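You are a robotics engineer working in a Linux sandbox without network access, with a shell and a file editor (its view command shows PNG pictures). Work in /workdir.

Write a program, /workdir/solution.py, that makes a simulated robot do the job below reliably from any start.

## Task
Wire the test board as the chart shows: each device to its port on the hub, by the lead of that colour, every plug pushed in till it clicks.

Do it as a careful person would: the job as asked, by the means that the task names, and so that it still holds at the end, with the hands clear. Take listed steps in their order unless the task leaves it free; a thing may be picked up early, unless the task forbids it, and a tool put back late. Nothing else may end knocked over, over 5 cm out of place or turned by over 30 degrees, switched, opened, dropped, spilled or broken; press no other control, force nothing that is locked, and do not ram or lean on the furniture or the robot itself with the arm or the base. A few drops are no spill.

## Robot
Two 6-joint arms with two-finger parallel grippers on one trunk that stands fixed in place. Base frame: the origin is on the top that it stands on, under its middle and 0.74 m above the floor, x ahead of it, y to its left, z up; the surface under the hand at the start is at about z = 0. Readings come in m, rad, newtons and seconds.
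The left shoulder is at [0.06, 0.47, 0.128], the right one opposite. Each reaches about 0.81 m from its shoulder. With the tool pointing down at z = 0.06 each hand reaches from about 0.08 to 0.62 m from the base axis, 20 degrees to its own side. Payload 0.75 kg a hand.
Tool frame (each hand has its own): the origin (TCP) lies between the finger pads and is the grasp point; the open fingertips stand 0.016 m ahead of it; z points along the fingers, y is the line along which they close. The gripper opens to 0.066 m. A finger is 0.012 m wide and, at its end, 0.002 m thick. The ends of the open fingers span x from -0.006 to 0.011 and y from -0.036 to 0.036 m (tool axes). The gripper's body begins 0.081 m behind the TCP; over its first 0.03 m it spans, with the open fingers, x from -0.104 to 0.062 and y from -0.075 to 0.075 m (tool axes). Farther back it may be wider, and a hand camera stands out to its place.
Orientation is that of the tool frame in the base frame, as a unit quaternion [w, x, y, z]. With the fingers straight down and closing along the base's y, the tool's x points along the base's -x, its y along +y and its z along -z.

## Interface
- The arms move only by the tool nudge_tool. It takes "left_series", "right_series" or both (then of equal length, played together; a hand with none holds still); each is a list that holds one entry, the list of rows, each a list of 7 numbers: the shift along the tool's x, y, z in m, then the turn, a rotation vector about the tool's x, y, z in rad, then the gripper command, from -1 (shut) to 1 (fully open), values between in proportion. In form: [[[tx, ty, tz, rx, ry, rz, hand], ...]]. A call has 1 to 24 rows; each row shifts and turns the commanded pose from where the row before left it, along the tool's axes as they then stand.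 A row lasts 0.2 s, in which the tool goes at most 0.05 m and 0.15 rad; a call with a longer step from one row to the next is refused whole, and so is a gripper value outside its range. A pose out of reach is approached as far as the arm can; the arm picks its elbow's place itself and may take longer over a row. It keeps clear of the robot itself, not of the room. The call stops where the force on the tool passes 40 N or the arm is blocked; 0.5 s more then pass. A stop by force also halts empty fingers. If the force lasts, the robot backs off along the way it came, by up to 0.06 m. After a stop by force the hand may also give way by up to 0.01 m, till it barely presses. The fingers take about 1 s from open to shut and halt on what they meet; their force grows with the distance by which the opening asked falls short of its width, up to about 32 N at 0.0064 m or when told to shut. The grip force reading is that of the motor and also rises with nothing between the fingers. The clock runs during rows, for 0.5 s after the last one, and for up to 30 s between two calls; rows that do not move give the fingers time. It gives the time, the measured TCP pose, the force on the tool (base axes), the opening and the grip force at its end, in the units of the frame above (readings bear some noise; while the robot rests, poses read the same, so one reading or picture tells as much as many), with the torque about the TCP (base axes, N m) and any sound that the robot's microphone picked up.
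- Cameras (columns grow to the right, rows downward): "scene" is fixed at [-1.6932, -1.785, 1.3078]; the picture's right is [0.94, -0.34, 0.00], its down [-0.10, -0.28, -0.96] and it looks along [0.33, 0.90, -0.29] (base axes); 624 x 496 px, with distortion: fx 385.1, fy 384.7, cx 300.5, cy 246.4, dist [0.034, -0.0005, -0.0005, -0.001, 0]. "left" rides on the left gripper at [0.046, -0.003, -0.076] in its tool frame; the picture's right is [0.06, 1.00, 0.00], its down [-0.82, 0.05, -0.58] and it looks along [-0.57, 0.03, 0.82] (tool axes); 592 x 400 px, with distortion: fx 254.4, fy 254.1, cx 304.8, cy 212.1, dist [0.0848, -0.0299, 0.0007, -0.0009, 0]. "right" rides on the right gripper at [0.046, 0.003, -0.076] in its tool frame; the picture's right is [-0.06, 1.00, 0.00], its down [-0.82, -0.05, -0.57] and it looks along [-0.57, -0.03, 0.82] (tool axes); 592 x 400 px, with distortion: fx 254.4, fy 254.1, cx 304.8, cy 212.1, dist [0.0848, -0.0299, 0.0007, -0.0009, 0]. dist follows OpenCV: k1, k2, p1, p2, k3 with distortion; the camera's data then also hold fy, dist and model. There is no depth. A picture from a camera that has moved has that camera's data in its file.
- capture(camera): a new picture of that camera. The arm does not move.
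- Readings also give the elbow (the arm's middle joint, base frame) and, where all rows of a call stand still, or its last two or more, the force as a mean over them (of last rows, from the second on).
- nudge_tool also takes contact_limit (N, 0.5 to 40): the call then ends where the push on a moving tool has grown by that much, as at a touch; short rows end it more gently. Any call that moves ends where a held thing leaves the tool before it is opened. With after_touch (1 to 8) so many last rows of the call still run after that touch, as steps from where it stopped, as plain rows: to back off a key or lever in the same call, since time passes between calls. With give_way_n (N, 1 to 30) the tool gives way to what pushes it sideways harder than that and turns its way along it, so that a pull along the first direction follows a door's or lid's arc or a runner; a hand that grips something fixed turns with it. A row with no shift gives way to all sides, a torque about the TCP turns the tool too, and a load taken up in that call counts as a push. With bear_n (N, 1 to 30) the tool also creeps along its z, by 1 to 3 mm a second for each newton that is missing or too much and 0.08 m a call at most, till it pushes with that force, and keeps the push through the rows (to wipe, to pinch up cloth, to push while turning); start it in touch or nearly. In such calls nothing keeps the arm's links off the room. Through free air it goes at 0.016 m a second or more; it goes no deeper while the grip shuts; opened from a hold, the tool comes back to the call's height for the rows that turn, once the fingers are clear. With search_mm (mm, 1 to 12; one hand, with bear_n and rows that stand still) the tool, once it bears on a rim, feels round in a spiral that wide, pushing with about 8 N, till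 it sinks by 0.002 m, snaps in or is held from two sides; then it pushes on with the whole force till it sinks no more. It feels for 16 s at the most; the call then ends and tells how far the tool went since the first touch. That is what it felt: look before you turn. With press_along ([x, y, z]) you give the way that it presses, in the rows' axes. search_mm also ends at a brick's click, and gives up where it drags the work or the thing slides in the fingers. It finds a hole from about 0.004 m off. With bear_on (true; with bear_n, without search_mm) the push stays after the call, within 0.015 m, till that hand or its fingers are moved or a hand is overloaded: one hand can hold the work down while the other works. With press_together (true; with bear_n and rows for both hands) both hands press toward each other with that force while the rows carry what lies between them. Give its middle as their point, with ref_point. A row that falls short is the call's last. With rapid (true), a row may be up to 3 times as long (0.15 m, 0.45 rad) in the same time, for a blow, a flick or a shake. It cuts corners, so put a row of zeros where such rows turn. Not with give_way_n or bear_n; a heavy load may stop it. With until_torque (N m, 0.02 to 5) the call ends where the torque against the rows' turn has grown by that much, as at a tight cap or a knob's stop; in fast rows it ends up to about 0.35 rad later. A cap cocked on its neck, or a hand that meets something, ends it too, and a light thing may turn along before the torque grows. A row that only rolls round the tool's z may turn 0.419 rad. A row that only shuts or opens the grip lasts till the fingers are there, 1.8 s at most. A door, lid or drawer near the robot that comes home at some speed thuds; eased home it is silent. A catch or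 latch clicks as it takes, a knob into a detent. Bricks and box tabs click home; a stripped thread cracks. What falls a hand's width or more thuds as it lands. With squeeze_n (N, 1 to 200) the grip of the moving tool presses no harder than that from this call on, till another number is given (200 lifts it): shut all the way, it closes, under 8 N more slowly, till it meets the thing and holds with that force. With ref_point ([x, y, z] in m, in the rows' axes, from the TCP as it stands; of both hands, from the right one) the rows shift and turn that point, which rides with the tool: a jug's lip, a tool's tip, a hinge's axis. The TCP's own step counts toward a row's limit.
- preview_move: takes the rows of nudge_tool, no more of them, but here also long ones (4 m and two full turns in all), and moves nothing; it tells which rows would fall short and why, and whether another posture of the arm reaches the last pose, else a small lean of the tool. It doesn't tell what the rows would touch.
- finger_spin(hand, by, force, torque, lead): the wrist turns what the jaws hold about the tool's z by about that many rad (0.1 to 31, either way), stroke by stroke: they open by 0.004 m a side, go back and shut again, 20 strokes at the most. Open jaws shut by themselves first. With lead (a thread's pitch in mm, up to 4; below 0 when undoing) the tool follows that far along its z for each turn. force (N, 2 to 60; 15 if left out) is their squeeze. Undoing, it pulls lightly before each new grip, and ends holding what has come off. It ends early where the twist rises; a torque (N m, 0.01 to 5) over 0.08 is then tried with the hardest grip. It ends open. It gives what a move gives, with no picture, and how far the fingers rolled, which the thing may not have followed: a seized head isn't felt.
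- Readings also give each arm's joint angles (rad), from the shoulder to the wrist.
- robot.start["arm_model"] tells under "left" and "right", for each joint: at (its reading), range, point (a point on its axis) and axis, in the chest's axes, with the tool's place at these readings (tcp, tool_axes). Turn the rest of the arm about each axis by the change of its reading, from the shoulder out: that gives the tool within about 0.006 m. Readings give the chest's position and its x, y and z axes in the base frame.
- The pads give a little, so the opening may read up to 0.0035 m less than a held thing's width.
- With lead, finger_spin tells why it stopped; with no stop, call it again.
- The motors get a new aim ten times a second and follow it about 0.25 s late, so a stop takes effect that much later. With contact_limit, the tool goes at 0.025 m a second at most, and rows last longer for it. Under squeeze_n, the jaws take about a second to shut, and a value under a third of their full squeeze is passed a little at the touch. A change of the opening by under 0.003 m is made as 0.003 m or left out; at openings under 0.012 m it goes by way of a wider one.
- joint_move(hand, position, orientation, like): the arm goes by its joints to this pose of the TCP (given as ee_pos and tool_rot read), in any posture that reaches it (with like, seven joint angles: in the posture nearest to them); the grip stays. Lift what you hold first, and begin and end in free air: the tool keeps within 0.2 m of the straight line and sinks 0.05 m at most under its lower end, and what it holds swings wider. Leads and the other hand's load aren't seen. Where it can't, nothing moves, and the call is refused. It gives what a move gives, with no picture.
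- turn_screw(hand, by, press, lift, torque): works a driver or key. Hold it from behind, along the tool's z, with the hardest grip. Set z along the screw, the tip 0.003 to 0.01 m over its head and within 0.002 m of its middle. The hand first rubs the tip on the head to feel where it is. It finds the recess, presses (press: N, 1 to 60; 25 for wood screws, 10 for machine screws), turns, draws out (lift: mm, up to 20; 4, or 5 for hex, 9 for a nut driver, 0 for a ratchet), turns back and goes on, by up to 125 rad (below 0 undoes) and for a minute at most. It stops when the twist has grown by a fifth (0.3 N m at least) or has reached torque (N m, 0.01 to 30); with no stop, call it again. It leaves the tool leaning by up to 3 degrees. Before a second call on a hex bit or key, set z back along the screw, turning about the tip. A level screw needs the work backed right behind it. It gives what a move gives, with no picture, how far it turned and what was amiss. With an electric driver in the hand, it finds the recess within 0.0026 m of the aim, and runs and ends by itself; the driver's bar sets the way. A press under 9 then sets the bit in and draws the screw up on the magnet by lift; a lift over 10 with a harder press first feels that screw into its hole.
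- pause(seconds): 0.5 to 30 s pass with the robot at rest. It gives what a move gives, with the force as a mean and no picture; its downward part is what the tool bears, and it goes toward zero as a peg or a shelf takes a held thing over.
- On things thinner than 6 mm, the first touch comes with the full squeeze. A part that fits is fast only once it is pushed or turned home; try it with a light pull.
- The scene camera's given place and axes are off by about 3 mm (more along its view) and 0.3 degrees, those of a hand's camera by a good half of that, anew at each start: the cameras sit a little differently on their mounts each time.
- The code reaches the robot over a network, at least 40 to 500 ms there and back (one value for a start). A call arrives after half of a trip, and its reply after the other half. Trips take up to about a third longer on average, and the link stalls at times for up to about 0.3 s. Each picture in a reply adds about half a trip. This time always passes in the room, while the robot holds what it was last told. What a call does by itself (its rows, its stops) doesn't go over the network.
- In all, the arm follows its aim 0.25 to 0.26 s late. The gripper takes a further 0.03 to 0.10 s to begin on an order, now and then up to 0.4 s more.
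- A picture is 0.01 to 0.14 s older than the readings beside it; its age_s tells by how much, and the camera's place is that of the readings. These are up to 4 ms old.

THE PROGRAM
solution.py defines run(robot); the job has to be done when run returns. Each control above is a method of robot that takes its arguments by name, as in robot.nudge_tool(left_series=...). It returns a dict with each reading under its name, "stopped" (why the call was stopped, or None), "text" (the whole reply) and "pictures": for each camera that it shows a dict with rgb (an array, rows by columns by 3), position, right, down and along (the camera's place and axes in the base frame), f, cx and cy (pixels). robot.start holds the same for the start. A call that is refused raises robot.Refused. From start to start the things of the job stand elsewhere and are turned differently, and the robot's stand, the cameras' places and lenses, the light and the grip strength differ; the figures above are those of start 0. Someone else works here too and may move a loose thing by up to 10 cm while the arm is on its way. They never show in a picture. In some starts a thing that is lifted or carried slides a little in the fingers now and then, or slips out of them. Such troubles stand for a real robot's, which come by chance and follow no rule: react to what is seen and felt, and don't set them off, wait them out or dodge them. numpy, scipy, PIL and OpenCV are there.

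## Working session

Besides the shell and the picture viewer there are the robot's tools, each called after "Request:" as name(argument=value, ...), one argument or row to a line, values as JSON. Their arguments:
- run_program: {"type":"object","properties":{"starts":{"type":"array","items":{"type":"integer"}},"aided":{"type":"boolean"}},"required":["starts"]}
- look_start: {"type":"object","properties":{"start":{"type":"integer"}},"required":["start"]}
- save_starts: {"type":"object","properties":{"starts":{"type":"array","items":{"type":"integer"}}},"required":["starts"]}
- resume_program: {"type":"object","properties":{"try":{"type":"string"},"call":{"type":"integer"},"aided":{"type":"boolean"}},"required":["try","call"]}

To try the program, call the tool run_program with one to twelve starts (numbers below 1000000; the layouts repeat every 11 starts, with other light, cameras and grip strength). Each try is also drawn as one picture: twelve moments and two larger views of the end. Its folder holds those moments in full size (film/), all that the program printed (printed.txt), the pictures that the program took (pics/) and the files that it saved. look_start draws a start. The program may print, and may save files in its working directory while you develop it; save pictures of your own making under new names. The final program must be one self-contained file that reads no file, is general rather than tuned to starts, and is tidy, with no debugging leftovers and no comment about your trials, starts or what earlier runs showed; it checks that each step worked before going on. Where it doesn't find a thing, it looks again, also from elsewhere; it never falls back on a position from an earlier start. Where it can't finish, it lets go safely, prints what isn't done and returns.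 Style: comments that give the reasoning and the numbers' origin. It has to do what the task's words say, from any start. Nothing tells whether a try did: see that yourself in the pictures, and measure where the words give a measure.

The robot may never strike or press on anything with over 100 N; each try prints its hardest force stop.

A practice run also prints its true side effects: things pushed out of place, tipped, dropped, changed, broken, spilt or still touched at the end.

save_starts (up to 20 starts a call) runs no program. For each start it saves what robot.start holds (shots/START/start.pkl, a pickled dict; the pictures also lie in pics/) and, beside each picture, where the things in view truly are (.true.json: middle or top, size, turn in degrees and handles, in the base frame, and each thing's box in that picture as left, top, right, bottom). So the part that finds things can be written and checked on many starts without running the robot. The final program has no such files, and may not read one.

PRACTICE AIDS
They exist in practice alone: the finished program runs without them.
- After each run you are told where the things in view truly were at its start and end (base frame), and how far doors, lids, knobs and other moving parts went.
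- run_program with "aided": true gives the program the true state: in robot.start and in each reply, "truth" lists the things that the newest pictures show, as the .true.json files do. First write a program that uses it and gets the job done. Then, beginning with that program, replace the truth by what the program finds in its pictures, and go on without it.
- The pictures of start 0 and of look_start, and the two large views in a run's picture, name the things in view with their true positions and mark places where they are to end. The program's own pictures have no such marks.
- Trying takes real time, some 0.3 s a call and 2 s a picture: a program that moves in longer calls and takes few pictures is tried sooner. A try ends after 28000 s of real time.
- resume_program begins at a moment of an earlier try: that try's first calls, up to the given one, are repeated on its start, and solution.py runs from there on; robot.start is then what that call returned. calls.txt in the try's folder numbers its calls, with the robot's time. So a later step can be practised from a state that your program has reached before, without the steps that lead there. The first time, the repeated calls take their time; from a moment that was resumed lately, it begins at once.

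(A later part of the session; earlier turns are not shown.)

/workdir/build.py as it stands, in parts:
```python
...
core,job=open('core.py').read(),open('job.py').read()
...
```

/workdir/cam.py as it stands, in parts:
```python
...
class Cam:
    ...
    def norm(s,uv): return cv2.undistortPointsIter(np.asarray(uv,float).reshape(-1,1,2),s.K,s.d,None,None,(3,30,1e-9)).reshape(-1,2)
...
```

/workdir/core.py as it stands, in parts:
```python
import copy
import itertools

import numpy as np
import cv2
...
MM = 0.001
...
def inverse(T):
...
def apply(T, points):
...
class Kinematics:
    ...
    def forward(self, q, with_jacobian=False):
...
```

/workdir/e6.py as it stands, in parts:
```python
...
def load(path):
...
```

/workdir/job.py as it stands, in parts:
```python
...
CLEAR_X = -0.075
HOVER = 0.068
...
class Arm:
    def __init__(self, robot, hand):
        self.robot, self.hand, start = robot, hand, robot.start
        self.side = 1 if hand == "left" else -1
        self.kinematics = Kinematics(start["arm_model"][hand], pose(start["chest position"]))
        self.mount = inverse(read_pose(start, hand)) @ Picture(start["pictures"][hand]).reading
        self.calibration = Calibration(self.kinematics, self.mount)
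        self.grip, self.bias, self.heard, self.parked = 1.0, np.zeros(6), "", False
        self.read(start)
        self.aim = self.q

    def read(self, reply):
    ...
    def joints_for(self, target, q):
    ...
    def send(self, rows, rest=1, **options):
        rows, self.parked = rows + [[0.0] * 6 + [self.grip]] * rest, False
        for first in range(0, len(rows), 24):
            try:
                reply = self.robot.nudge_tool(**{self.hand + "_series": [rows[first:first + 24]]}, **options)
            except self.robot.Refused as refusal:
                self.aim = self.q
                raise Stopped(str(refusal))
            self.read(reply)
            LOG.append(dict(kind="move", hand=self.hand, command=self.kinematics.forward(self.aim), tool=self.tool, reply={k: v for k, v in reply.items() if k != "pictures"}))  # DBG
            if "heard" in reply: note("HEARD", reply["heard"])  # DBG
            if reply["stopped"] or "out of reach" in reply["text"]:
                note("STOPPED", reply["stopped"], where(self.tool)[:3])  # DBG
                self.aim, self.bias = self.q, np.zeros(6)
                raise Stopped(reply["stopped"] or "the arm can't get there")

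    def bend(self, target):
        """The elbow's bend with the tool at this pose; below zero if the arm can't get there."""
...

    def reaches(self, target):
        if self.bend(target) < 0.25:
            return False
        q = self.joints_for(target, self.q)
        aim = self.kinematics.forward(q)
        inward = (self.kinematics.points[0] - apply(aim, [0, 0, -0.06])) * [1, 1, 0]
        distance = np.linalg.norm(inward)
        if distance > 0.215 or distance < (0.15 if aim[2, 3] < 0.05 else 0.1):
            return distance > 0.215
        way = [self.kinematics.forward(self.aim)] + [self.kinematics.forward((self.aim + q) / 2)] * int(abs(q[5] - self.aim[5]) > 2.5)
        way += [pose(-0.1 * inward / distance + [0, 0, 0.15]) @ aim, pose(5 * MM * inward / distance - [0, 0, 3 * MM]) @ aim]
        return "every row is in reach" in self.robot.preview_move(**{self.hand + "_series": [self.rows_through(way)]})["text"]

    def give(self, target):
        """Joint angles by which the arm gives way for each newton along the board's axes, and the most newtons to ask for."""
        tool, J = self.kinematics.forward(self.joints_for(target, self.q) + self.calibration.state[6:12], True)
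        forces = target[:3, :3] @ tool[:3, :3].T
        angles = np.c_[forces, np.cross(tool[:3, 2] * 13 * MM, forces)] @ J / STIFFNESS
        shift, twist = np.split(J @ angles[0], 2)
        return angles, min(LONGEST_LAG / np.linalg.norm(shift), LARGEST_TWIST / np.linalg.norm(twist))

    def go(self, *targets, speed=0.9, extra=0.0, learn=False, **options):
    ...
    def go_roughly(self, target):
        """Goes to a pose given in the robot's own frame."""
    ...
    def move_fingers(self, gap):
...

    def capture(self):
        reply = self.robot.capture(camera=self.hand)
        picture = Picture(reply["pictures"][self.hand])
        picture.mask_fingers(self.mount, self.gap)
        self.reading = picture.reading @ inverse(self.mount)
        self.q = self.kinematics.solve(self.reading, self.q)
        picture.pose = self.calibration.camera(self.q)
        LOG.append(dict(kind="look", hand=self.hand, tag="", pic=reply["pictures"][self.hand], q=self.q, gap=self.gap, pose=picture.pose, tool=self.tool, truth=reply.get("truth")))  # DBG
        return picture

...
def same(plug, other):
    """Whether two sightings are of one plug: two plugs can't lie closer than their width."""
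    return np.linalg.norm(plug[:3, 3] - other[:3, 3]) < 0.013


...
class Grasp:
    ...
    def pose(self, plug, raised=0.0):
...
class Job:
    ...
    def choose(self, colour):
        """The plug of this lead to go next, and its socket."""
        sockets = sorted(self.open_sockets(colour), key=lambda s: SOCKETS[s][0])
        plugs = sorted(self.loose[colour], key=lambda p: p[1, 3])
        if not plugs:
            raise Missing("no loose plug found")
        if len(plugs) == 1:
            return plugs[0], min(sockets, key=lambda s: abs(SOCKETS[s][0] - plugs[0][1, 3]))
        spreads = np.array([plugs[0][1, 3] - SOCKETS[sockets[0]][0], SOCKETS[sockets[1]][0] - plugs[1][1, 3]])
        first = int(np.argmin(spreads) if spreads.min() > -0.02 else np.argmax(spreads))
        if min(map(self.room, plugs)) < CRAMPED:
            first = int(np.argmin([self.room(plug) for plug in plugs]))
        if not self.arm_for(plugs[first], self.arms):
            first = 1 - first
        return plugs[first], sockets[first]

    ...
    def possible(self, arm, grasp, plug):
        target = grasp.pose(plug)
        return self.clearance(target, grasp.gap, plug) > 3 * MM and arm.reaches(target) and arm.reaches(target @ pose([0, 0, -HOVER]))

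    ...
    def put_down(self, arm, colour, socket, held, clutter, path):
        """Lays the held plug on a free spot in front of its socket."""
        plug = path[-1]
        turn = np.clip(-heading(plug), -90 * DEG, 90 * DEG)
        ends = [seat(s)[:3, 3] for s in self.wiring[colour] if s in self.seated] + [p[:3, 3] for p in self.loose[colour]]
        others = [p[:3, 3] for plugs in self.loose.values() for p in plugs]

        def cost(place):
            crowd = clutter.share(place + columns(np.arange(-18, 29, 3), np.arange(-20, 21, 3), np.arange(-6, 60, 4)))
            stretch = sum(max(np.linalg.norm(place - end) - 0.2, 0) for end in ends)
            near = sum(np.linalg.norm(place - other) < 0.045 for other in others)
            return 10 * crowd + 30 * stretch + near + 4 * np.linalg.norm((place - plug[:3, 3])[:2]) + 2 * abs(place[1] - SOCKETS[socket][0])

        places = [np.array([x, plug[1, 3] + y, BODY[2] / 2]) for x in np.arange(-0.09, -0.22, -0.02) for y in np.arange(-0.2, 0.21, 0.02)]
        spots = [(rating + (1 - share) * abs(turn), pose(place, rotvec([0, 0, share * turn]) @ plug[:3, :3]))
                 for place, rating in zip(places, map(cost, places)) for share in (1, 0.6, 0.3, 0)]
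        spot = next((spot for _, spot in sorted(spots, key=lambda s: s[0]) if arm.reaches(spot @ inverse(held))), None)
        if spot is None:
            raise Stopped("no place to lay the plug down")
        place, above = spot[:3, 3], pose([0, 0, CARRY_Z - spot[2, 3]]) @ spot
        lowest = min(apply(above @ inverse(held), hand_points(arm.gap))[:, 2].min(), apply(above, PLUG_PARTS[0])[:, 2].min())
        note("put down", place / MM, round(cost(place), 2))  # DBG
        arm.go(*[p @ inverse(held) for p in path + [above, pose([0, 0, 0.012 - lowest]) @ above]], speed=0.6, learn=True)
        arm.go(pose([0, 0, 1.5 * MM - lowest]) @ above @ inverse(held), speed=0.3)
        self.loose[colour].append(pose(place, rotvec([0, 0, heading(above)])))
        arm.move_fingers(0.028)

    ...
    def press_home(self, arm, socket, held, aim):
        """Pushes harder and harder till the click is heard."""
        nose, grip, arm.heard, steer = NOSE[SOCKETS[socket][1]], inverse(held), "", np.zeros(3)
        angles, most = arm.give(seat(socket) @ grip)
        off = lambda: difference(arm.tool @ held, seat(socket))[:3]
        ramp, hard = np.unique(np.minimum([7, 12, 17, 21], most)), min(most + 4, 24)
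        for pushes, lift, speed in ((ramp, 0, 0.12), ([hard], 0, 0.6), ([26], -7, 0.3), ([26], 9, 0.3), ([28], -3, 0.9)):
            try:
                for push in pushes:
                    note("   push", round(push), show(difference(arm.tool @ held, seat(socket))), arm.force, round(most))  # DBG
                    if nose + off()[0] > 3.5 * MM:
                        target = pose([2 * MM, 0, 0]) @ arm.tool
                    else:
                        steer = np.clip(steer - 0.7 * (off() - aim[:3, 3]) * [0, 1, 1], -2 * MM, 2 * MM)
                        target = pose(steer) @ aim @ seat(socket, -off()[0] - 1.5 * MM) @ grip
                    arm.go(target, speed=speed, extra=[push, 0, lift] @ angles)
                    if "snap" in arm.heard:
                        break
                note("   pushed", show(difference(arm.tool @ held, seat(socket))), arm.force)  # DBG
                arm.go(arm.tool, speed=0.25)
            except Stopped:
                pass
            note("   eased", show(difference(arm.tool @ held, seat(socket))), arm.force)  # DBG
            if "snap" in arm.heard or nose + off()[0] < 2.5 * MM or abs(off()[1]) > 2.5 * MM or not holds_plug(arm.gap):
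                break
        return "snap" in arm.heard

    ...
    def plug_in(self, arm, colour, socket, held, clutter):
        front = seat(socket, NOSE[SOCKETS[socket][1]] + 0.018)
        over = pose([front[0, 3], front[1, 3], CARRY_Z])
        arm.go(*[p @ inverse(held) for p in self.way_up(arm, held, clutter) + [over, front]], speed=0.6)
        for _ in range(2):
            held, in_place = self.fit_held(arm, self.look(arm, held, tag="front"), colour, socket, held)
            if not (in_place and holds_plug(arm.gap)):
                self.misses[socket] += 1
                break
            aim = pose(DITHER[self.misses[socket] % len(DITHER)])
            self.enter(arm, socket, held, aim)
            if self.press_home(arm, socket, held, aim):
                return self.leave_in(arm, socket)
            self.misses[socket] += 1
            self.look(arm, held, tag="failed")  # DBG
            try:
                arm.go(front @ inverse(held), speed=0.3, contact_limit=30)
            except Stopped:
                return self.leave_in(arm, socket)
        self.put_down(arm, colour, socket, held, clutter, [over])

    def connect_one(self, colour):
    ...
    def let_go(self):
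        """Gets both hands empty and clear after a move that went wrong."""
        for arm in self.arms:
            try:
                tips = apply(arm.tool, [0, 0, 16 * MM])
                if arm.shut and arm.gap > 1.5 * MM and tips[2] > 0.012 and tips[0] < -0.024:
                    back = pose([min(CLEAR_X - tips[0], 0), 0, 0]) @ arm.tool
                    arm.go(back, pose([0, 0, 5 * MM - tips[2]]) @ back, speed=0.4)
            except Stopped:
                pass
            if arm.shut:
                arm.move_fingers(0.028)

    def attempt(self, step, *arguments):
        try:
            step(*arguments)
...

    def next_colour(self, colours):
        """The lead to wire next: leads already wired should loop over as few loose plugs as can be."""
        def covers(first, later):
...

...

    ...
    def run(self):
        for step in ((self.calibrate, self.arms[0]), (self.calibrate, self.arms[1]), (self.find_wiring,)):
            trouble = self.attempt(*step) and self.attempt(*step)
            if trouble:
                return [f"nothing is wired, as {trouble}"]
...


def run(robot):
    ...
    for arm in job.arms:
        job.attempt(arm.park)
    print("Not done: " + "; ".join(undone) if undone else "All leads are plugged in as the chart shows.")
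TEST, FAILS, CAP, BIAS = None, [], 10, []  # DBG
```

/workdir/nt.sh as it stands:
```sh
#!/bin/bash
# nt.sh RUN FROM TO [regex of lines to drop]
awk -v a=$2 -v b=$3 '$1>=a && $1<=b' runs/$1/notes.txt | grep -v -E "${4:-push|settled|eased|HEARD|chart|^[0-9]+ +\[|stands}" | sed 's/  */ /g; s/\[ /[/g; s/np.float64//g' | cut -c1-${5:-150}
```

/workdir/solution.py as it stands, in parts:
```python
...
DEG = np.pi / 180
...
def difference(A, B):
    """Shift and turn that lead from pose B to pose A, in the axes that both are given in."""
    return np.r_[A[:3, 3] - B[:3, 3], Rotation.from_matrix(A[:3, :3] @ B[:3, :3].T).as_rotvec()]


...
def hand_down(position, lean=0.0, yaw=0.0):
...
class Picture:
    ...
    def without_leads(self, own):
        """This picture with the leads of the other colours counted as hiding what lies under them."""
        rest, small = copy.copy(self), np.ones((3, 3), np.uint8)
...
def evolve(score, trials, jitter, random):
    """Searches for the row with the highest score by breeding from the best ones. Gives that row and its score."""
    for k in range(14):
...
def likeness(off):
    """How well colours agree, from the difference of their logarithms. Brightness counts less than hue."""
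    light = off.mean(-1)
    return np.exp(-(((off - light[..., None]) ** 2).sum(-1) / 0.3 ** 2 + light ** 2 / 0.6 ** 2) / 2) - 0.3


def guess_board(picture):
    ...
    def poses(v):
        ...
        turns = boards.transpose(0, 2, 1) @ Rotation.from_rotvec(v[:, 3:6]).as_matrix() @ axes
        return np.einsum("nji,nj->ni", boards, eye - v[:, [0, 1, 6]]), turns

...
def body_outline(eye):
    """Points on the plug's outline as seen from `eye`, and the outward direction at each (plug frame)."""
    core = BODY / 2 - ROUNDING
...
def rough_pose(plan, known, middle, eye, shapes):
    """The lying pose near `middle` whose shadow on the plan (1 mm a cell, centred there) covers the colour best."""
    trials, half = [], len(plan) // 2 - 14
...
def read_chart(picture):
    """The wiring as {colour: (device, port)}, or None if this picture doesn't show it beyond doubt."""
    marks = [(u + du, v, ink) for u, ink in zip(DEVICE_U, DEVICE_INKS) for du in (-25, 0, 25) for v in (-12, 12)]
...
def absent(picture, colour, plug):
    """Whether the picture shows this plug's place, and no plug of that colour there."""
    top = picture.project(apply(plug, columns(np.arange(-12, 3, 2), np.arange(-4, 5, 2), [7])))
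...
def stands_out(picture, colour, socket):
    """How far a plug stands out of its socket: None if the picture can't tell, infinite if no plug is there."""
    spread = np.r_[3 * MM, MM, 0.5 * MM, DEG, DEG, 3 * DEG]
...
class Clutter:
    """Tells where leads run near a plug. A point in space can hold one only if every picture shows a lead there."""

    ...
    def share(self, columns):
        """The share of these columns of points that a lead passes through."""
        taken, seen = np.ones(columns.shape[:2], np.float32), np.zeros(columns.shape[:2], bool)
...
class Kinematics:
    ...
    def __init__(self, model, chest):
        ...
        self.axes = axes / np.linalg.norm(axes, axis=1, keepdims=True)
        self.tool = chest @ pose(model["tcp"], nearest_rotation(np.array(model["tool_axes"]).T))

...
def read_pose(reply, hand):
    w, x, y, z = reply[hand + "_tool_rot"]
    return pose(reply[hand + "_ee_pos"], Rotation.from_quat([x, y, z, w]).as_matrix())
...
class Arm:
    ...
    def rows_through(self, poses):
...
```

```bash
cd /workdir && cat build.py && cat > /tmp/x_trunk.py <<'E'
import re
def trunk_map(robot):
    arm = Arm(robot, "right")
    out=[]
    for lean in (-20, 0, 12, 28, 36, 50):
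        for yaw in (-60, 0, 60):
            row=[]
            for y in (-0.12, -0.04, 0.03, 0.1):
                for z in (0.02, 0.1):
                    xs=np.linspace(0.27,0.05,23)
                    way=[arm.reading]+[hand_down([x,y,z],lean*DEG,yaw*DEG) for x in xs]
                    t=robot.preview_move(right_series=[arm.rows_through(way)])["text"]
                    m=re.search(r"row (\d+)",t) if "every row is in reach" not in t else None
                    if len(out)==0 and len(row)<1: print(t[-600:])
                    x=xs[int(m.group(1))-1] if m else 0
                    row.append((lean,yaw,y,z,x,"body" in t))
            print(lean,yaw,[ (int(r[4]*1000), "" if r[5] else "?") for r in row])
            out+=row
    pickle.dump(out,open("trunk.pkl","wb"))
def run(robot): trunk_map(robot)
E
python build.py debug /tmp/x_trunk.py && tail -30 solution.py | head -12
```

```text
import re,sys
core,job=open('core.py').read(),open('job.py').read()
s=core.rstrip('\n')+'\n\n\n'+job.replace('from core import *  # DBG\n\n','')
if sys.argv[1]=='clean':
    s='\n'.join(l for l in s.split('\n') if not l.endswith('# DBG'))
    s=re.sub(r', tag=("[a-z]*"|tag)','',s)
    s=re.sub(r'\n{4,}','\n\n\n',s).rstrip('\n')+'\n'
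else:
    s+='''
import contextlib
plain_run=run
def run(robot):
    with open('notes.txt','w',buffering=1) as f, contextlib.redirect_stdout(f):
        try: plain_run(robot)
        except SystemExit: print('CAPPED')
        finally: pickle.dump(dict(log=LOG, start=robot.start), open("log.pkl", "wb"))
    t=open('notes.txt').read().split('\\n')
    print(t[-2], {k:n for k in ('=====','FAILED','STOPPED','rescue','SLID','pop','look front','snap','put down','tow ') if (n:=sum(k in l for l in t))})
'''
    if len(sys.argv)>2: s+=open(sys.argv[2]).read()
open('solution.py','w').write(s); compile(s,'solution.py','exec'); print(len(s.split('\n')),'lines')
1420 lines

import contextlib
plain_run=run
def run(robot):
    with open('notes.txt','w',buffering=1) as f, contextlib.redirect_stdout(f):
        try: plain_run(robot)
        except SystemExit: print('CAPPED')
        finally: pickle.dump(dict(log=LOG, start=robot.start), open("log.pkl", "wb"))
    t=open('notes.txt').read().split('\n')
    print(t[-2], {k:n for k in ('=====','FAILED','STOPPED','rescue','SLID','pop','look front','snap','put down','tow ') if (n:=sum(k in l for l in t))})
import re
def trunk_map(robot):
```

Request:
run_program(
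  starts=[3],
  aided=true,
)

```text
start 3: the program ran to its end; ended at 57 s after 144 calls; force stops 0; side effects: none; picture: runs/025_start3/film.png
truly, at the start (base frame, m): red lead middle [0.042, 0.211, 0.003]; yellow lead middle [0.13, 0.079, 0.003]; yellow plug middle [0.219, 0.131, 0.007], turned -77.0 degrees; yellow plug middle [0.233, 0.071, 0.007], turned -77.0 degrees; blue lead middle [0.121, -0.021, 0.003]; blue plug middle [0.215, 0.02, 0.007], turned -83.0 degrees; blue plug middle [0.223, -0.041, 0.007], turned -83.0 degrees; purple lead middle [0.125, -0.117, 0.003]; purple plug middle [0.228, -0.123, 0.007], turned -111.0 degrees; white plug middle [0.231, -0.282, 0.007], turned -93.0 degrees; white plug middle [0.228, -0.344, 0.007], turned -93.0 degrees; orange lead middle [-0.026, -0.318, 0.003]; orange plug middle [0.072, -0.29, 0.007], turned -92.0 degrees; wiring chart middle [0.522, -0.162, 0.133], turned -89.0 degrees
truly, at the end (base frame, m): red lead middle [0.042, 0.211, 0.003]; yellow lead middle [0.13, 0.079, 0.003]; yellow plug middle [0.219, 0.131, 0.007], turned -77.0 degrees; yellow plug middle [0.233, 0.071, 0.007], turned -77.0 degrees; blue lead middle [0.121, -0.021, 0.003]; blue plug middle [0.215, 0.02, 0.007], turned -83.0 degrees; blue plug middle [0.223, -0.041, 0.007], turned -83.0 degrees; purple lead middle [0.125, -0.117, 0.003]; purple plug middle [0.228, -0.123, 0.007], turned -111.0 degrees; white plug middle [0.231, -0.282, 0.007], turned -93.0 degrees; white plug middle [0.228, -0.344, 0.007], turned -93.0 degrees; orange lead middle [-0.026, -0.318, 0.003]; orange plug middle [0.072, -0.29, 0.007], turned -92.0 degrees; wiring chart middle [0.522, -0.162, 0.133], turned -89.0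 degrees
every row is in reach
-20 -60 [(0, '?'), (0, '?'), (50, ''), (0, '?'), (89, ''), (50, ''), (270, '?'), (270, '?')]
-20 0 [(0, '?'), (0, '?'), (50, ''), (0, '?'), (270, '?'), (270, '?'), (270, '?'), (270, '?')]
-20 60 [(0, '?'), (0, '?'), (89, ''), (270, '?'), (270, '?'), (270, '?'), (270, '?'), (270, '?')]
0 -60 [(0, '?'), (0, '?'), (59, ''), (0, '?'), (89, ''), (59, ''), (270, '?'), (270, '?')]
0 0 [(0, '?'), (0, '?'), (59, ''), (0, '?'), (59, ''), (0, '?'), (270, '?'), (270, '?')]
0 60 [(0, '?'), (0, '?'), (89, ''), (50, ''), (69, ''), (0, '?'), (270, '?'), (270, '?')]
12 -60 [(0, '?'), (0, '?'), (79, ''), (0, '?'), (89, ''), (59, ''), (270, '?'), (270, '?')]
12 0 [(0, '?'), (0, '?'), (79, ''), (0, '?'), (79, ''), (0, '?'), (50, ''), (270, '?')]
12 60 [(0, '?'), (0, '?'), (89, ''), (50, ''), (79, ''), (0, '?'), (0, '?'), (0, '?')]
28 -60 [(0, '?'), (0, '?'), (99, ''), (59, ''), (270, '?'), (270, '?'), (270, '?'), (270, '?')]
28 0 [(0, '?'), (0, '?'), (99, ''), (59, ''), (99, ''), (69, ''), (109, ''), (79, '')]
28 60 [(0, '?'), (0, '?'), (89, ''), (50, ''), (109, ''), (69, ''), (59, ''), (0, '?')]
36 -60 [(69, ''), (0, '?'), (120, ''), (79, ''), (270, '?'), (270, '?'), (270, '?'), (270, '?')]
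36 0 [(0, '?'), (0, '?'), (109, ''), (79, ''), (120, ''), (99, ''), (139, ''), (109, '')]
36 60 [(0, '?'), (0, '?'), (89, ''), (50, ''), (120, ''), (79, ''), (69, ''), (50, '')]
50 -60 [(99, ''), (69, ''), (130, ''), (99, ''), (270, '?'), (270, '?'), (270, '?'), (270, '?')]
50 0 [(0, '?'), (0, '?'), (160, ''), (120, ''), (169, ''), (139, ''), (180, ''), (160, '')]
50 60 [(270, '?'), (0, '?'), (89, ''), (50, ''), (130, ''), (99, ''), (109, ''), (79, '')]
```

```bash
cd /workdir && python - <<'E'
import pickle,numpy as np,glob,json
from core import *
# nearest approach to the trunk in all logged moves, by the rule
for f in sorted(glob.glob('runs/02[34]_*/log.pkl')):
    D=pickle.load(open(f,'rb')); best=[]
    for e in D['log']:
        if e['kind']=='move':
            T=e['command']; b=apply(T,[0,0,-0.15]); s=1 if e['hand']=='left' else -1
            best.append((np.hypot(max(b[0],0),max(s*b[1],0)),T[2,3],T[0,3],T[1,3]*s))
    b=np.array(best); lo=b[b[:,1]<0.13]; hi=b[b[:,1]>=0.13]
    print(f[5:16],(lo[lo[:,0].argmin()]*1000).round(),(hi[hi[:,0].argmin()]*1000).round())
E
```

```text
023_start10 [207. 124. 280.  51.] [186. 163. 222. -38.]
023_start11 [180.  80. 205.  36.] [158. 179. 132.  99.]
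023_start12 [140.  83.  79. 124.] [149. 150.  85. 118.]
023_start13 [243.  82. 303.  32.] [181. 180. 188.  54.]
023_start14 [137.  81. 204. -71.] [100. 143. 188.  46.]
023_start16 [167.  83. 200. -16.] [142. 181. 136.  58.]
023_start23 [141.  83.  78. 126.] [150. 150.  83. 121.]
023_start25 [132.  85. 199. -77.] [101. 142. 190.  45.]
023_start26 [277.  79. 321. 120.] [159. 189. 238. -43.]
023_start4/ [278.  79. 322. 120.] [159. 180. 236. -45.]
024_start15 [278.  78. 321. 120.] [157. 179. 234. -46.]
024_start17 [328.  83. 349.  92.] [199. 220. 200. 120.]
024_start18 [173.  87. 196.  87.] [185. 274. 289.  52.]
024_start19 [243. 126. 280. 150.] [200. 200. 190. 160.]
024_start20 [284.  83. 324.  23.] [199. 220. 200. 120.]
024_start21 [208. 127. 282.  52.] [182. 182. 173.  -1.]
024_start22 [182.  81. 205.  39.] [159. 178. 132. 100.]
024_start24 [219.  87. 228. 104.] [200. 200. 190. 160.]
024_start27 [169.  83. 202. -17.] [142. 181. 135.  60.]
024_start34 [141.  85.  82. 123.] [151. 152.  89. 117.]
024_start36 [  4.  87. 120. -27.] [100. 144. 187.  46.]
024_start41 [222.  15. 225.  82.] [200. 200. 190. 160.]
```

```bash
cd /workdir && cp job.py old/job_024.py && cp core.py old/core_024.py && python - <<'E'
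s=open('job.py').read()
def rep(a,b,n=1):
    global s
    assert s.count(a)==n,(a,s.count(a))
    s=s.replace(a,b)
rep('''        self.grip, self.bias, self.heard, self.parked = 1.0, np.zeros(6), "", False
''','''        self.grip, self.bias, self.heard = 1.0, np.zeros(6), ""
        self.parked = self.cornered = False
''')
rep('''                self.aim, self.bias = self.q, np.zeros(6)
                raise''','''                self.aim, self.bias, self.cornered = self.q, np.zeros(6), not reply["stopped"]
                raise''')
rep('''    def reaches(self, target):
        if self.bend(target) < 0.25:
            return False
        q = self.joints_for(target, self.q)
        aim = self.kinematics.forward(q)
''','''    def accepts(self, way):
        return "every row is in reach" in self.robot.preview_move(**{self.hand + "_series": [self.rows_through(way)]})["text"]

    def reaches(self, target):
        if self.bend(target) < 0.25:
            return False
        q = self.joints_for(target, self.q)
        aim = self.kinematics.forward(q)
        rear = apply(aim, [0, 0, -0.15])
        if aim[2, 3] < 0.13 and np.hypot(rear[0], max(self.side * rear[1], 0)) < 0.09:
            return False
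''')
rep('''        return "every row is in reach" in self.robot.preview_move(**{self.hand + "_series": [self.rows_through(way)]})["text"]

    def give''','''        return self.accepts(way)

    def give''')
rep('''    def capture(self):
''','''    def work_free(self):
        """Leaves the edge of the arm's range by the first short way up that the robot accepts."""
        here, self.cornered = self.kinematics.forward(self.aim), False
        for x, y, z in ((0.02, 0, 0.09), (0, 0, 0.09), (0, 0.05, 0.06), (0, -0.05, 0.06), (-0.05, 0, 0.05)):
            if self.accepts([here, pose([x, y, z]) @ here]):
                return self.go_roughly(pose([x, y, z]) @ here)

    def capture(self):
''')
rep('''        spot = next((spot for _, spot in sorted(spots, key=lambda s: s[0]) if arm.reaches(spot @ inverse(held))), None)
''','''        spot = next((spot for _, spot in sorted(spots, key=lambda s: s[0]) if arm.can_visit(spot @ inverse(held))), None)
''')
rep('''    def give(self''','''    def can_visit(self, target):
        return self.reaches(target) and self.reaches(target @ pose([0, 0, -HOVER]))

    def give(self''')
rep('''> 3 * MM and arm.reaches(target) and arm.reaches(target @ pose([0, 0, -HOVER]))''','''> 3 * MM and arm.can_visit(target)''')
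rep('''        self.put_down(arm, colour, socket, held, clutter, [over])
''','''        self.put_down(arm, colour, socket, held, clutter, [pose(over[:3, 3], (arm.tool @ held)[:3, :3])])
''')
rep('''            try:
                tips = apply(arm.tool, [0, 0, 16 * MM])
                if arm.shut and arm.gap > 1.5 * MM and tips[2] > 0.012 and tips[0] < -0.024:
                    back = pose([min(CLEAR_X - tips[0], 0), 0, 0]) @ arm.tool
                    arm.go(back, pose([0, 0, 5 * MM - tips[2]]) @ back, speed=0.4)
            except Stopped:
                pass
            if arm.shut:
                arm.move_fingers(0.028)
''','''            tips = apply(arm.tool, [0, 0, 16 * MM])
            with suppress(Stopped):
                if arm.shut and arm.gap > 1.5 * MM and tips[2] > 0.012 and tips[0] < -0.024:
                    back = pose([min(CLEAR_X - tips[0], 0), 0, 0]) @ arm.tool
                    arm.go(back, pose([0, 0, 5 * MM - tips[2]]) @ back, speed=0.4)
            with suppress(Stopped):
                if arm.shut:
                    arm.move_fingers(0.028)
                if arm.cornered:
                    arm.work_free()
''')
rep('''            try:
                for push in pushes:''','''            with suppress(Stopped):
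                for push in pushes:''')
rep('''                arm.go(arm.tool, speed=0.25)
            except Stopped:
                pass
''','''                arm.go(arm.tool, speed=0.25)
''')
rep('''    def next_colour(''','''    def insist(self, step, *arguments):
        return self.attempt(step, *arguments) and self.attempt(step, *arguments)

    def next_colour(''')
rep('''            trouble = self.attempt(*step) and self.attempt(*step)
''','''            trouble = self.insist(*step)
''')
rep('''        job.attempt(arm.park)
''','''        if job.insist(arm.park):
            undone.append(f"the {arm.hand} hand is not back at rest")
''')
open('job.py','w').write(s)
s=open('core.py').read()
rep('import itertools\n','import itertools\nfrom contextlib import suppress\n')
open('core.py','w').write(s)
E
python build.py debug; ./nt.sh 024_start34 24 27 "HEARD|chart|stands" 150 | head -50;  ./nt.sh 024_start19 48 50 "chart|stands" 150 | head -40
```

```text
1421 lines
24 seen white [-151.6 -183.5 6.6 0.2 -7.2] 1.00 [-166.6 -204.9 6.6 0.1 9.3] 0.88
24 ===== white camera [-166.6 -204.9 6.6 0.1 -0.4 9.3] 09:07:27
25 again [0.1 -0.1 -0.1 -0.3 0.6 0.3] 1.0
25 plan right [20. -1. 0. 21. 0.] clutter 0.01 plain 0.1 bend 2.34
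25 settled 2 [0.7 1.4 0.6 0.2 -0.3 0.3] [-1.3 -1.3 -3. ]
25 off [-2.2 4.9 10.9 1.3 -0.5 0.3] [-9.9 -7.5 34.4] at [-169.7 -205.5 20.6]
25 STOPPED stopped in row 2 (right hand): the force on the tool passed its limit at 40 N (the readings are from after the stop); the commanded pose is
25 FAILED ('white',) stopped in row 2 (right hand): the force on the tool passed its limit at 40 N (the readings are from after the stop); the command
26 seen white [-151.5 -183.5 6.6 0.1 -7.9] 1.00 [-163.3 -204.9 6.6 0.3 8.5] 0.96
26 ===== white camera [-163.3 -204.9 6.6 0.3 -0.3 8.5] 09:09:12
27 again [-0.2 -0.1 -0.2 0.2 -0.2 -0.1] 1.0
27 plan right [20. -9. 0. 21. 0.] clutter 0.0 plain 0.14 bend 2.34
27 settled 0 [-0.5 0. 0.3 0. -0.1 0.2] [-0.8 2. 2.8]
27 settled 1 [0. 0.6 -0.5 0.1 -0. -0.2] [-0.9 5.8 -0.6]
27 grip 0.0139 [-5.8 -0.3 16.3 -0.6 -160.2 0.2]
27 back 15 [0.02, 0.0, 0.0, 0.0, 0.0]
48 again [0.1 0. -0.1 0.5 0.3 -2.9] 0.95
48 plan right [12. 2. 0. 28. 0.] clutter 0.13 plain 0.17 bend 1.84
48 settled 1 [-1.1 0.9 0.5 -0.1 0.2 0.1] [-4.3 -6.6 0. ]
48 settled 1 [-0.1 0.8 -0.5 0.1 0. 0.1] [2.2 4.9 -1. ]
48 grip 0.0138 [4.5 0.1 14.5 0.1 -167.5 0.4]
48 back 60 [0.11, 0.28, 0.26, 0.04, 0.0]
49 look front ['sensor'] [0. 0.1 -0.1 -0. -0. 0. ]
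49 held [-0.6 -0.4 0.7 -0.6 0.3 1.5] 0.47 [-1. -0.4 1.3 -0.7 0.8 1.4] 0.5 
49 settled 3 [0.3 0.7 1. 0.2 -0.2 0.2] [-2.9 0.2 0.6]
49 push 7 [-11.2 0.8 0.3 -0.2 0.2 0.2] [-6.6 -3.4 -0.4] 27
49 push 12 [-8. -0.3 -0.7 0.3 -0. -0.1] [-2.9 6.3 -0.9] 27
49 push 17 [-3.9 -0.3 -0.9 0.4 0.1 -0.1] [-16.3 -1.3 -4.4] 27
49 HEARD snap
49 pushed [1.6 -0.6 -0.7 0.9 0.1 -0.3] [-19.9 -1.5 -4.1]
49 eased [1.4 -0.5 -0.5 0.9 0.2 -0.3] [-0.8 1.2 -3. ]
49 HEARD pop
50 seen orange [-90.2 -264.8 6.5 0.6 -30.5] 1.00 [-58.6 -211.6 6.7 0.5 -29.2] 1.00
50 ===== orange lamp [-90.2 -264.8 6.5 0.6 -0.4 -30.5] 09:18:33
```

```bash
cd /workdir && python - <<'E'
s=open('job.py').read()
a='''        if len(plugs) == 1:
            return plugs[0], min(sockets, key=lambda s: abs(SOCKETS[s][0] - plugs[0][1, 3]))
'''
b='''        if len(plugs) == 1 or len(sockets) == 1:
            return min(itertools.product(plugs, sockets), key=lambda pair: abs(SOCKETS[pair[1]][0] - pair[0][1, 3]))
'''
assert a in s
open('job.py','w').write(s.replace(a,b))
E
python build.py clean && cp solution.py old/plain_026.py && cp job.py old/job_026.py && cp core.py old/core_026.py
cat > core.py <<'E'
"""Wires the test board as its chart shows.

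The arms' readings are off by millimetres and degrees, far more than a socket forgives. So all work is done in the
board's frame (origin on the table under the middle of the hub's front, x into the board, y to the left, z up), and
every hand-camera picture that shows some of the board refines a model of that arm's errors.

1. Each hand finds the board and calibrates itself on the sockets. One hand reads the chart.
2. Each plug is found, seen again from close by, gripped, measured in the fingers and pushed in till it clicks.
3. Each plug is looked at once more. One that stands out or has come loose is done again.

Lengths are in metres, angles in rad, poses are 4 x 4 matrices. A plug's frame lies in the middle of its body, with x
toward its nose and z up. Sizes and colours of the board, the plugs and the chart are measured from hand-camera
pictures; the hand's sizes are from the robot's description.
"""
import copy
import itertools
from contextlib import suppress

import cv2
import numpy as np
from scipy.ndimage import gaussian_filter1d
from scipy.optimize import linear_sum_assignment
from scipy.spatial.transform import Rotation

import pickle, time  # DBG
np.set_printoptions(precision=1, suppress=True, linewidth=190)  # DBG
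LOG = []  # DBG
def show(v): return np.r_[v[:3] / MM, v[3:6] / DEG].round(1)  # DBG
def where(T): return show(difference(T, np.eye(4)))  # DBG
def note(*a): print(len([e for e in LOG if e["kind"] == "look"]), *a)  # DBG
MM = 0.001
DEG = np.pi / 180


# ------------------------------------------------- Poses and fitting -------------------------------------------------

def pose(position=(0, 0, 0), rotation=None):
    T = np.eye(4)
    T[:3, 3] = position
    if rotation is not None:
        T[:3, :3] = rotation
    return T


def rotvec(v):
    return cv2.Rodrigues(np.asarray(v, float))[0]


def step_pose(v):
    """The pose for six numbers: a shift and a rotation vector."""
    return pose(v[:3], rotvec(v[3:6]))


def inverse(T):
    return pose(-T[:3, :3].T @ T[:3, 3], T[:3, :3].T)


def apply(T, points):
    return np.asarray(points, float) @ T[:3, :3].T + T[:3, 3]


def difference(A, B):
    """Shift and turn that lead from pose B to pose A, in the axes that both are given in."""
    return np.r_[A[:3, 3] - B[:3, 3], Rotation.from_matrix(A[:3, :3] @ B[:3, :3].T).as_rotvec()]


def nearest_rotation(M):
    """Makes a true rotation of axes that are given with rounded figures."""
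    u, _, vt = np.linalg.svd(np.asarray(M, float))
    return u @ vt


def heading(plug):
    return np.arctan2(plug[1, 0], plug[0, 0])


def hand_down(position, lean=0.0, yaw=0.0):
    """A tool pose with the fingers down and closing along y. With a lean above zero they point ahead as well."""
    return pose(position, rotvec([0, 0, yaw]) @ rotvec([0, -lean, 0]) @ np.diag([-1.0, 1.0, -1.0]))


def read_pose(reply, hand):
    w, x, y, z = reply[hand + "_tool_rot"]
    return pose(reply[hand + "_ee_pos"], Rotation.from_quat([x, y, z, w]).as_matrix())


def box_corners(x0, x1, width, height):
    return np.array([(x, y * width / 2, z * height / 2) for x in (x0, x1) for y in (-1, 1) for z in (-1, 1)])


def columns(xs, ys, zs):
    """A grid of points, given in mm, as one column along z for each x and y."""
    return np.stack(np.meshgrid(xs, ys, zs, indexing="ij"), -1).reshape(-1, len(zs), 3) * MM


def jacobian(f, x, eps=1e-5):
    """The value of f at x and its derivatives there."""
    f0 = f(x)
    return f0, np.array([(f(x + eps * e) - f0) / eps for e in np.eye(len(x))]).T


def peak_offset(before, at, after):
    """Where the parabola through three samples has its peak, counted from the middle one."""
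    curve = before - 2 * at + after
    return 0.5 * (before - after) / curve if curve < 0 else 0.0


def evolve(score, guesses, jitter, random):
    """Searches for the row with the highest score by breeding from the best ones. Gives that row and its score."""
    for k in range(14):
        scores = score(guesses)
        # Many parents at first keep rival solutions alive. Steps between two parents follow slanting ridges.
        best = guesses[np.argsort(-scores)[:max(20, int(400 * 0.75 ** k))]]
        a, b, c = (best[random.integers(len(best), size=2500)] for _ in range(3))
        bred = a + random.normal(0, jitter, a.shape) * 0.82 ** k + (b - c) * random.choice([0, 0.5], (2500, 1))
        guesses = np.r_[best, bred]
    return guesses[0], scores.max()


# ------------------------------------------------------ Pictures ------------------------------------------------------

# The leads' hues in degrees. The gap between yellow and blue holds the green table.
HUES = {"red": (-20, 15), "orange": (15, 38), "yellow": (38, 64), "blue": (195, 245), "purple": (250, 320)}
COLOURS = [*HUES, "white"]
# Glare and shade move the warm hues into their neighbours' ranges.
SHADES = {"red": ["red", "orange"], "orange": ["red", "orange", "yellow"], "yellow": ["orange", "yellow"]}
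# The table's colour in the light that the board's colours are given for, and in average light.
TABLE_RGB = np.array([75.0, 100.0, 62.0])
USUAL_TABLE_RGB = np.array([111.0, 136.0, 97.0])
# One finger's outline as its hand's camera sees it, in the tool frame, with y counted outward from the pad.
FINGER_OUTLINE = np.array([(9, 0, 16), (-2, 0, 16), (-10, 0, -50), (-10, 0, -66),
                           (10, 80, -66), (21, 80, -40), (21, 21, -40)]) * MM


class Picture:
    """A hand camera's picture.

    `reading` is the camera's pose as the robot gives it, `pose` is its pose in the board's frame once that is known,
    and `clear` is 1 at the pixels that nothing hides.
    """

    def __init__(self, data):
        self.rgb = np.asarray(data["rgb"]).astype(np.float32)
        self.grey = self.rgb.mean(axis=2)
        self.focal = np.array([data["f"], data.get("fy", data["f"])], float)
        self.centre = np.array([data["cx"], data["cy"]], float)
        self.dist = np.array(data.get("dist", np.zeros(5)), float)
        axes = np.array([data["right"], data["down"], data["along"]]).T
        self.reading = pose(data["position"], nearest_rotation(axes))
        self.pose = self.reading
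        self.clear = np.ones(self.grey.shape, np.float32)
        self.masks, self.table = {}, None

    def project(self, points, camera=None):
        camera = self.pose if camera is None else camera
        return self.pixels((np.asarray(points, float) - camera[:3, 3]) @ camera[:3, :3])

    def pixels(self, c):
        """OpenCV's lens model for points in the camera's frame."""
        depth = np.maximum(c[..., 2], 1e-4)
        x, y = c[..., 0] / depth, c[..., 1] / depth
        r2 = np.minimum(x * x + y * y, 2.5)  # beyond the picture's corners the polynomial would fold back into it
        k1, k2, p1, p2, k3 = self.dist.tolist()
        k = 1 + r2 * (k1 + r2 * (k2 + r2 * k3))
        xy = np.clip(x * y, -2, 2)
        u = x * k + 2 * p1 * xy + p2 * (r2 + 2 * np.minimum(x * x, r2))
        v = y * k + 2 * p2 * xy + p1 * (r2 + 2 * np.minimum(y * y, r2))
        return np.clip(np.stack([u, v], -1) * self.focal + self.centre, -5000, 5000)

    @staticmethod
    def sample(image, pixels):
        """The image's values at a table of pixels, zero outside the picture."""
        uv = pixels.astype(np.float32)
        return cv2.remap(image, uv[..., 0], uv[..., 1], cv2.INTER_LINEAR)

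    def mask_fingers(self, mount, gap):
        for side in (-1, 1):
            corners = (FINGER_OUTLINE + [0, gap / 2, 0]) * [1, side, 1]
            outline = np.concatenate([np.linspace(a, b, 8) for a, b in zip(corners, np.roll(corners, -1, axis=0))])
            cv2.fillPoly(self.clear, [np.round(self.project(outline, mount)).astype(np.int32)], 0.0)
        self.clear[:2] = 0

    def cover(self, image, corners):
        """Zeroes the image where it shows the convex body with these corners."""
        seen_from = apply(inverse(self.pose), corners)
        if seen_from[:, 2].min() > 0.02:
            cv2.fillConvexPoly(image, cv2.convexHull(np.round(self.pixels(seen_from)).astype(np.int32)), 0.0)

    def without(self, plugs):
        """This picture with these plugs (body and boot, and a millimetre around them) counted as hidden."""
        rest = copy.copy(self)
        rest.clear = self.clear.copy()
        for plug in plugs:
            self.cover(rest.clear, apply(plug, box_corners(-26 * MM, 15 * MM, 17 * MM, 16 * MM)))
        return rest

    def without_leads(self, own):
        """This picture with the leads of the other colours counted as hiding what lies under them."""
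        rest, small = copy.copy(self), np.ones((3, 3), np.uint8)
        for colour in set(COLOURS) - set(SHADES.get(own, [own])):
            mask = cv2.morphologyEx((self.mask(colour) * self.clear).astype(np.uint8), cv2.MORPH_OPEN, small)
            _, labels, stats, _ = cv2.connectedComponentsWithStats(mask)
            # A patch of under 60 px is no longer than a plug, and may be a gleam on it or its metal nose.
            long = np.hypot(stats[:, cv2.CC_STAT_WIDTH], stats[:, cv2.CC_STAT_HEIGHT]) > 60
            rest.clear = rest.clear * (1 - cv2.dilate(mask * long[labels], small))
        return rest

    def mask(self, colour):
        """1 where the picture has this lead's colour."""
        if not self.masks:
            self.sort_colours()
        return self.masks[colour]

    def sort_colours(self):
        rgb = cv2.GaussianBlur(self.rgb, (0, 0), 0.6)
        hue, saturation, value = np.moveaxis(cv2.cvtColor(rgb, cv2.COLOR_RGB2HSV), -1, 0)
        # The green table is in every picture, so it serves as the measure of the light and of the camera's cast.
        table = (hue > 70) & (hue < 140) & (saturation > 0.14) & (value > 40) & (self.clear > 0)
        green = self.table = np.median(rgb[table], axis=0) if table.sum() > 500 else USUAL_TABLE_RGB
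        redder = rgb[..., 0] / (rgb[..., 1] + 1) > 1.13 * green[0] / green[1]
        # Where the red channel is burnt out, warm colours grow pale and drift toward yellow by up to 10 degrees.
        glare = value > 245
        hue = hue - glare * np.interp(saturation, [0.4, 0.6], [10, 0])
        # White is pale and bright, redder than a gleam on the table, and less red than the wooden plank.
        pale = saturation < np.where(glare, 0.26, 0.33)
        masks = {"white": redder & pale & (value > 0.6 * green[1]) & (rgb[..., 0] < 1.22 * rgb[..., 1])}
        for colour, (low, high) in HUES.items():
            # Warm light dulls blue and purple and gives grey things a warm hue, hence the two thresholds.
            strong = saturation > np.where(glare, 0.26, 0.3 if low > 180 else 0.45)
            masks[colour] = ((hue - low) % 360 < high - low) & strong & (value > 0.2 * green[1])
        self.masks.update({colour: mask.astype(np.float32) for colour, mask in masks.items()})

    def balanced(self):
        """The picture with its channels scaled so that the table has the colour TABLE_RGB."""
        r, g, b = np.moveaxis(self.rgb, -1, 0)
        table = (g > 1.1 * r) & (g > 1.25 * b) & (g < 2.2 * r) & (g > 30) & (self.clear > 0)
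        if table.sum() < 500:
            return self.rgb
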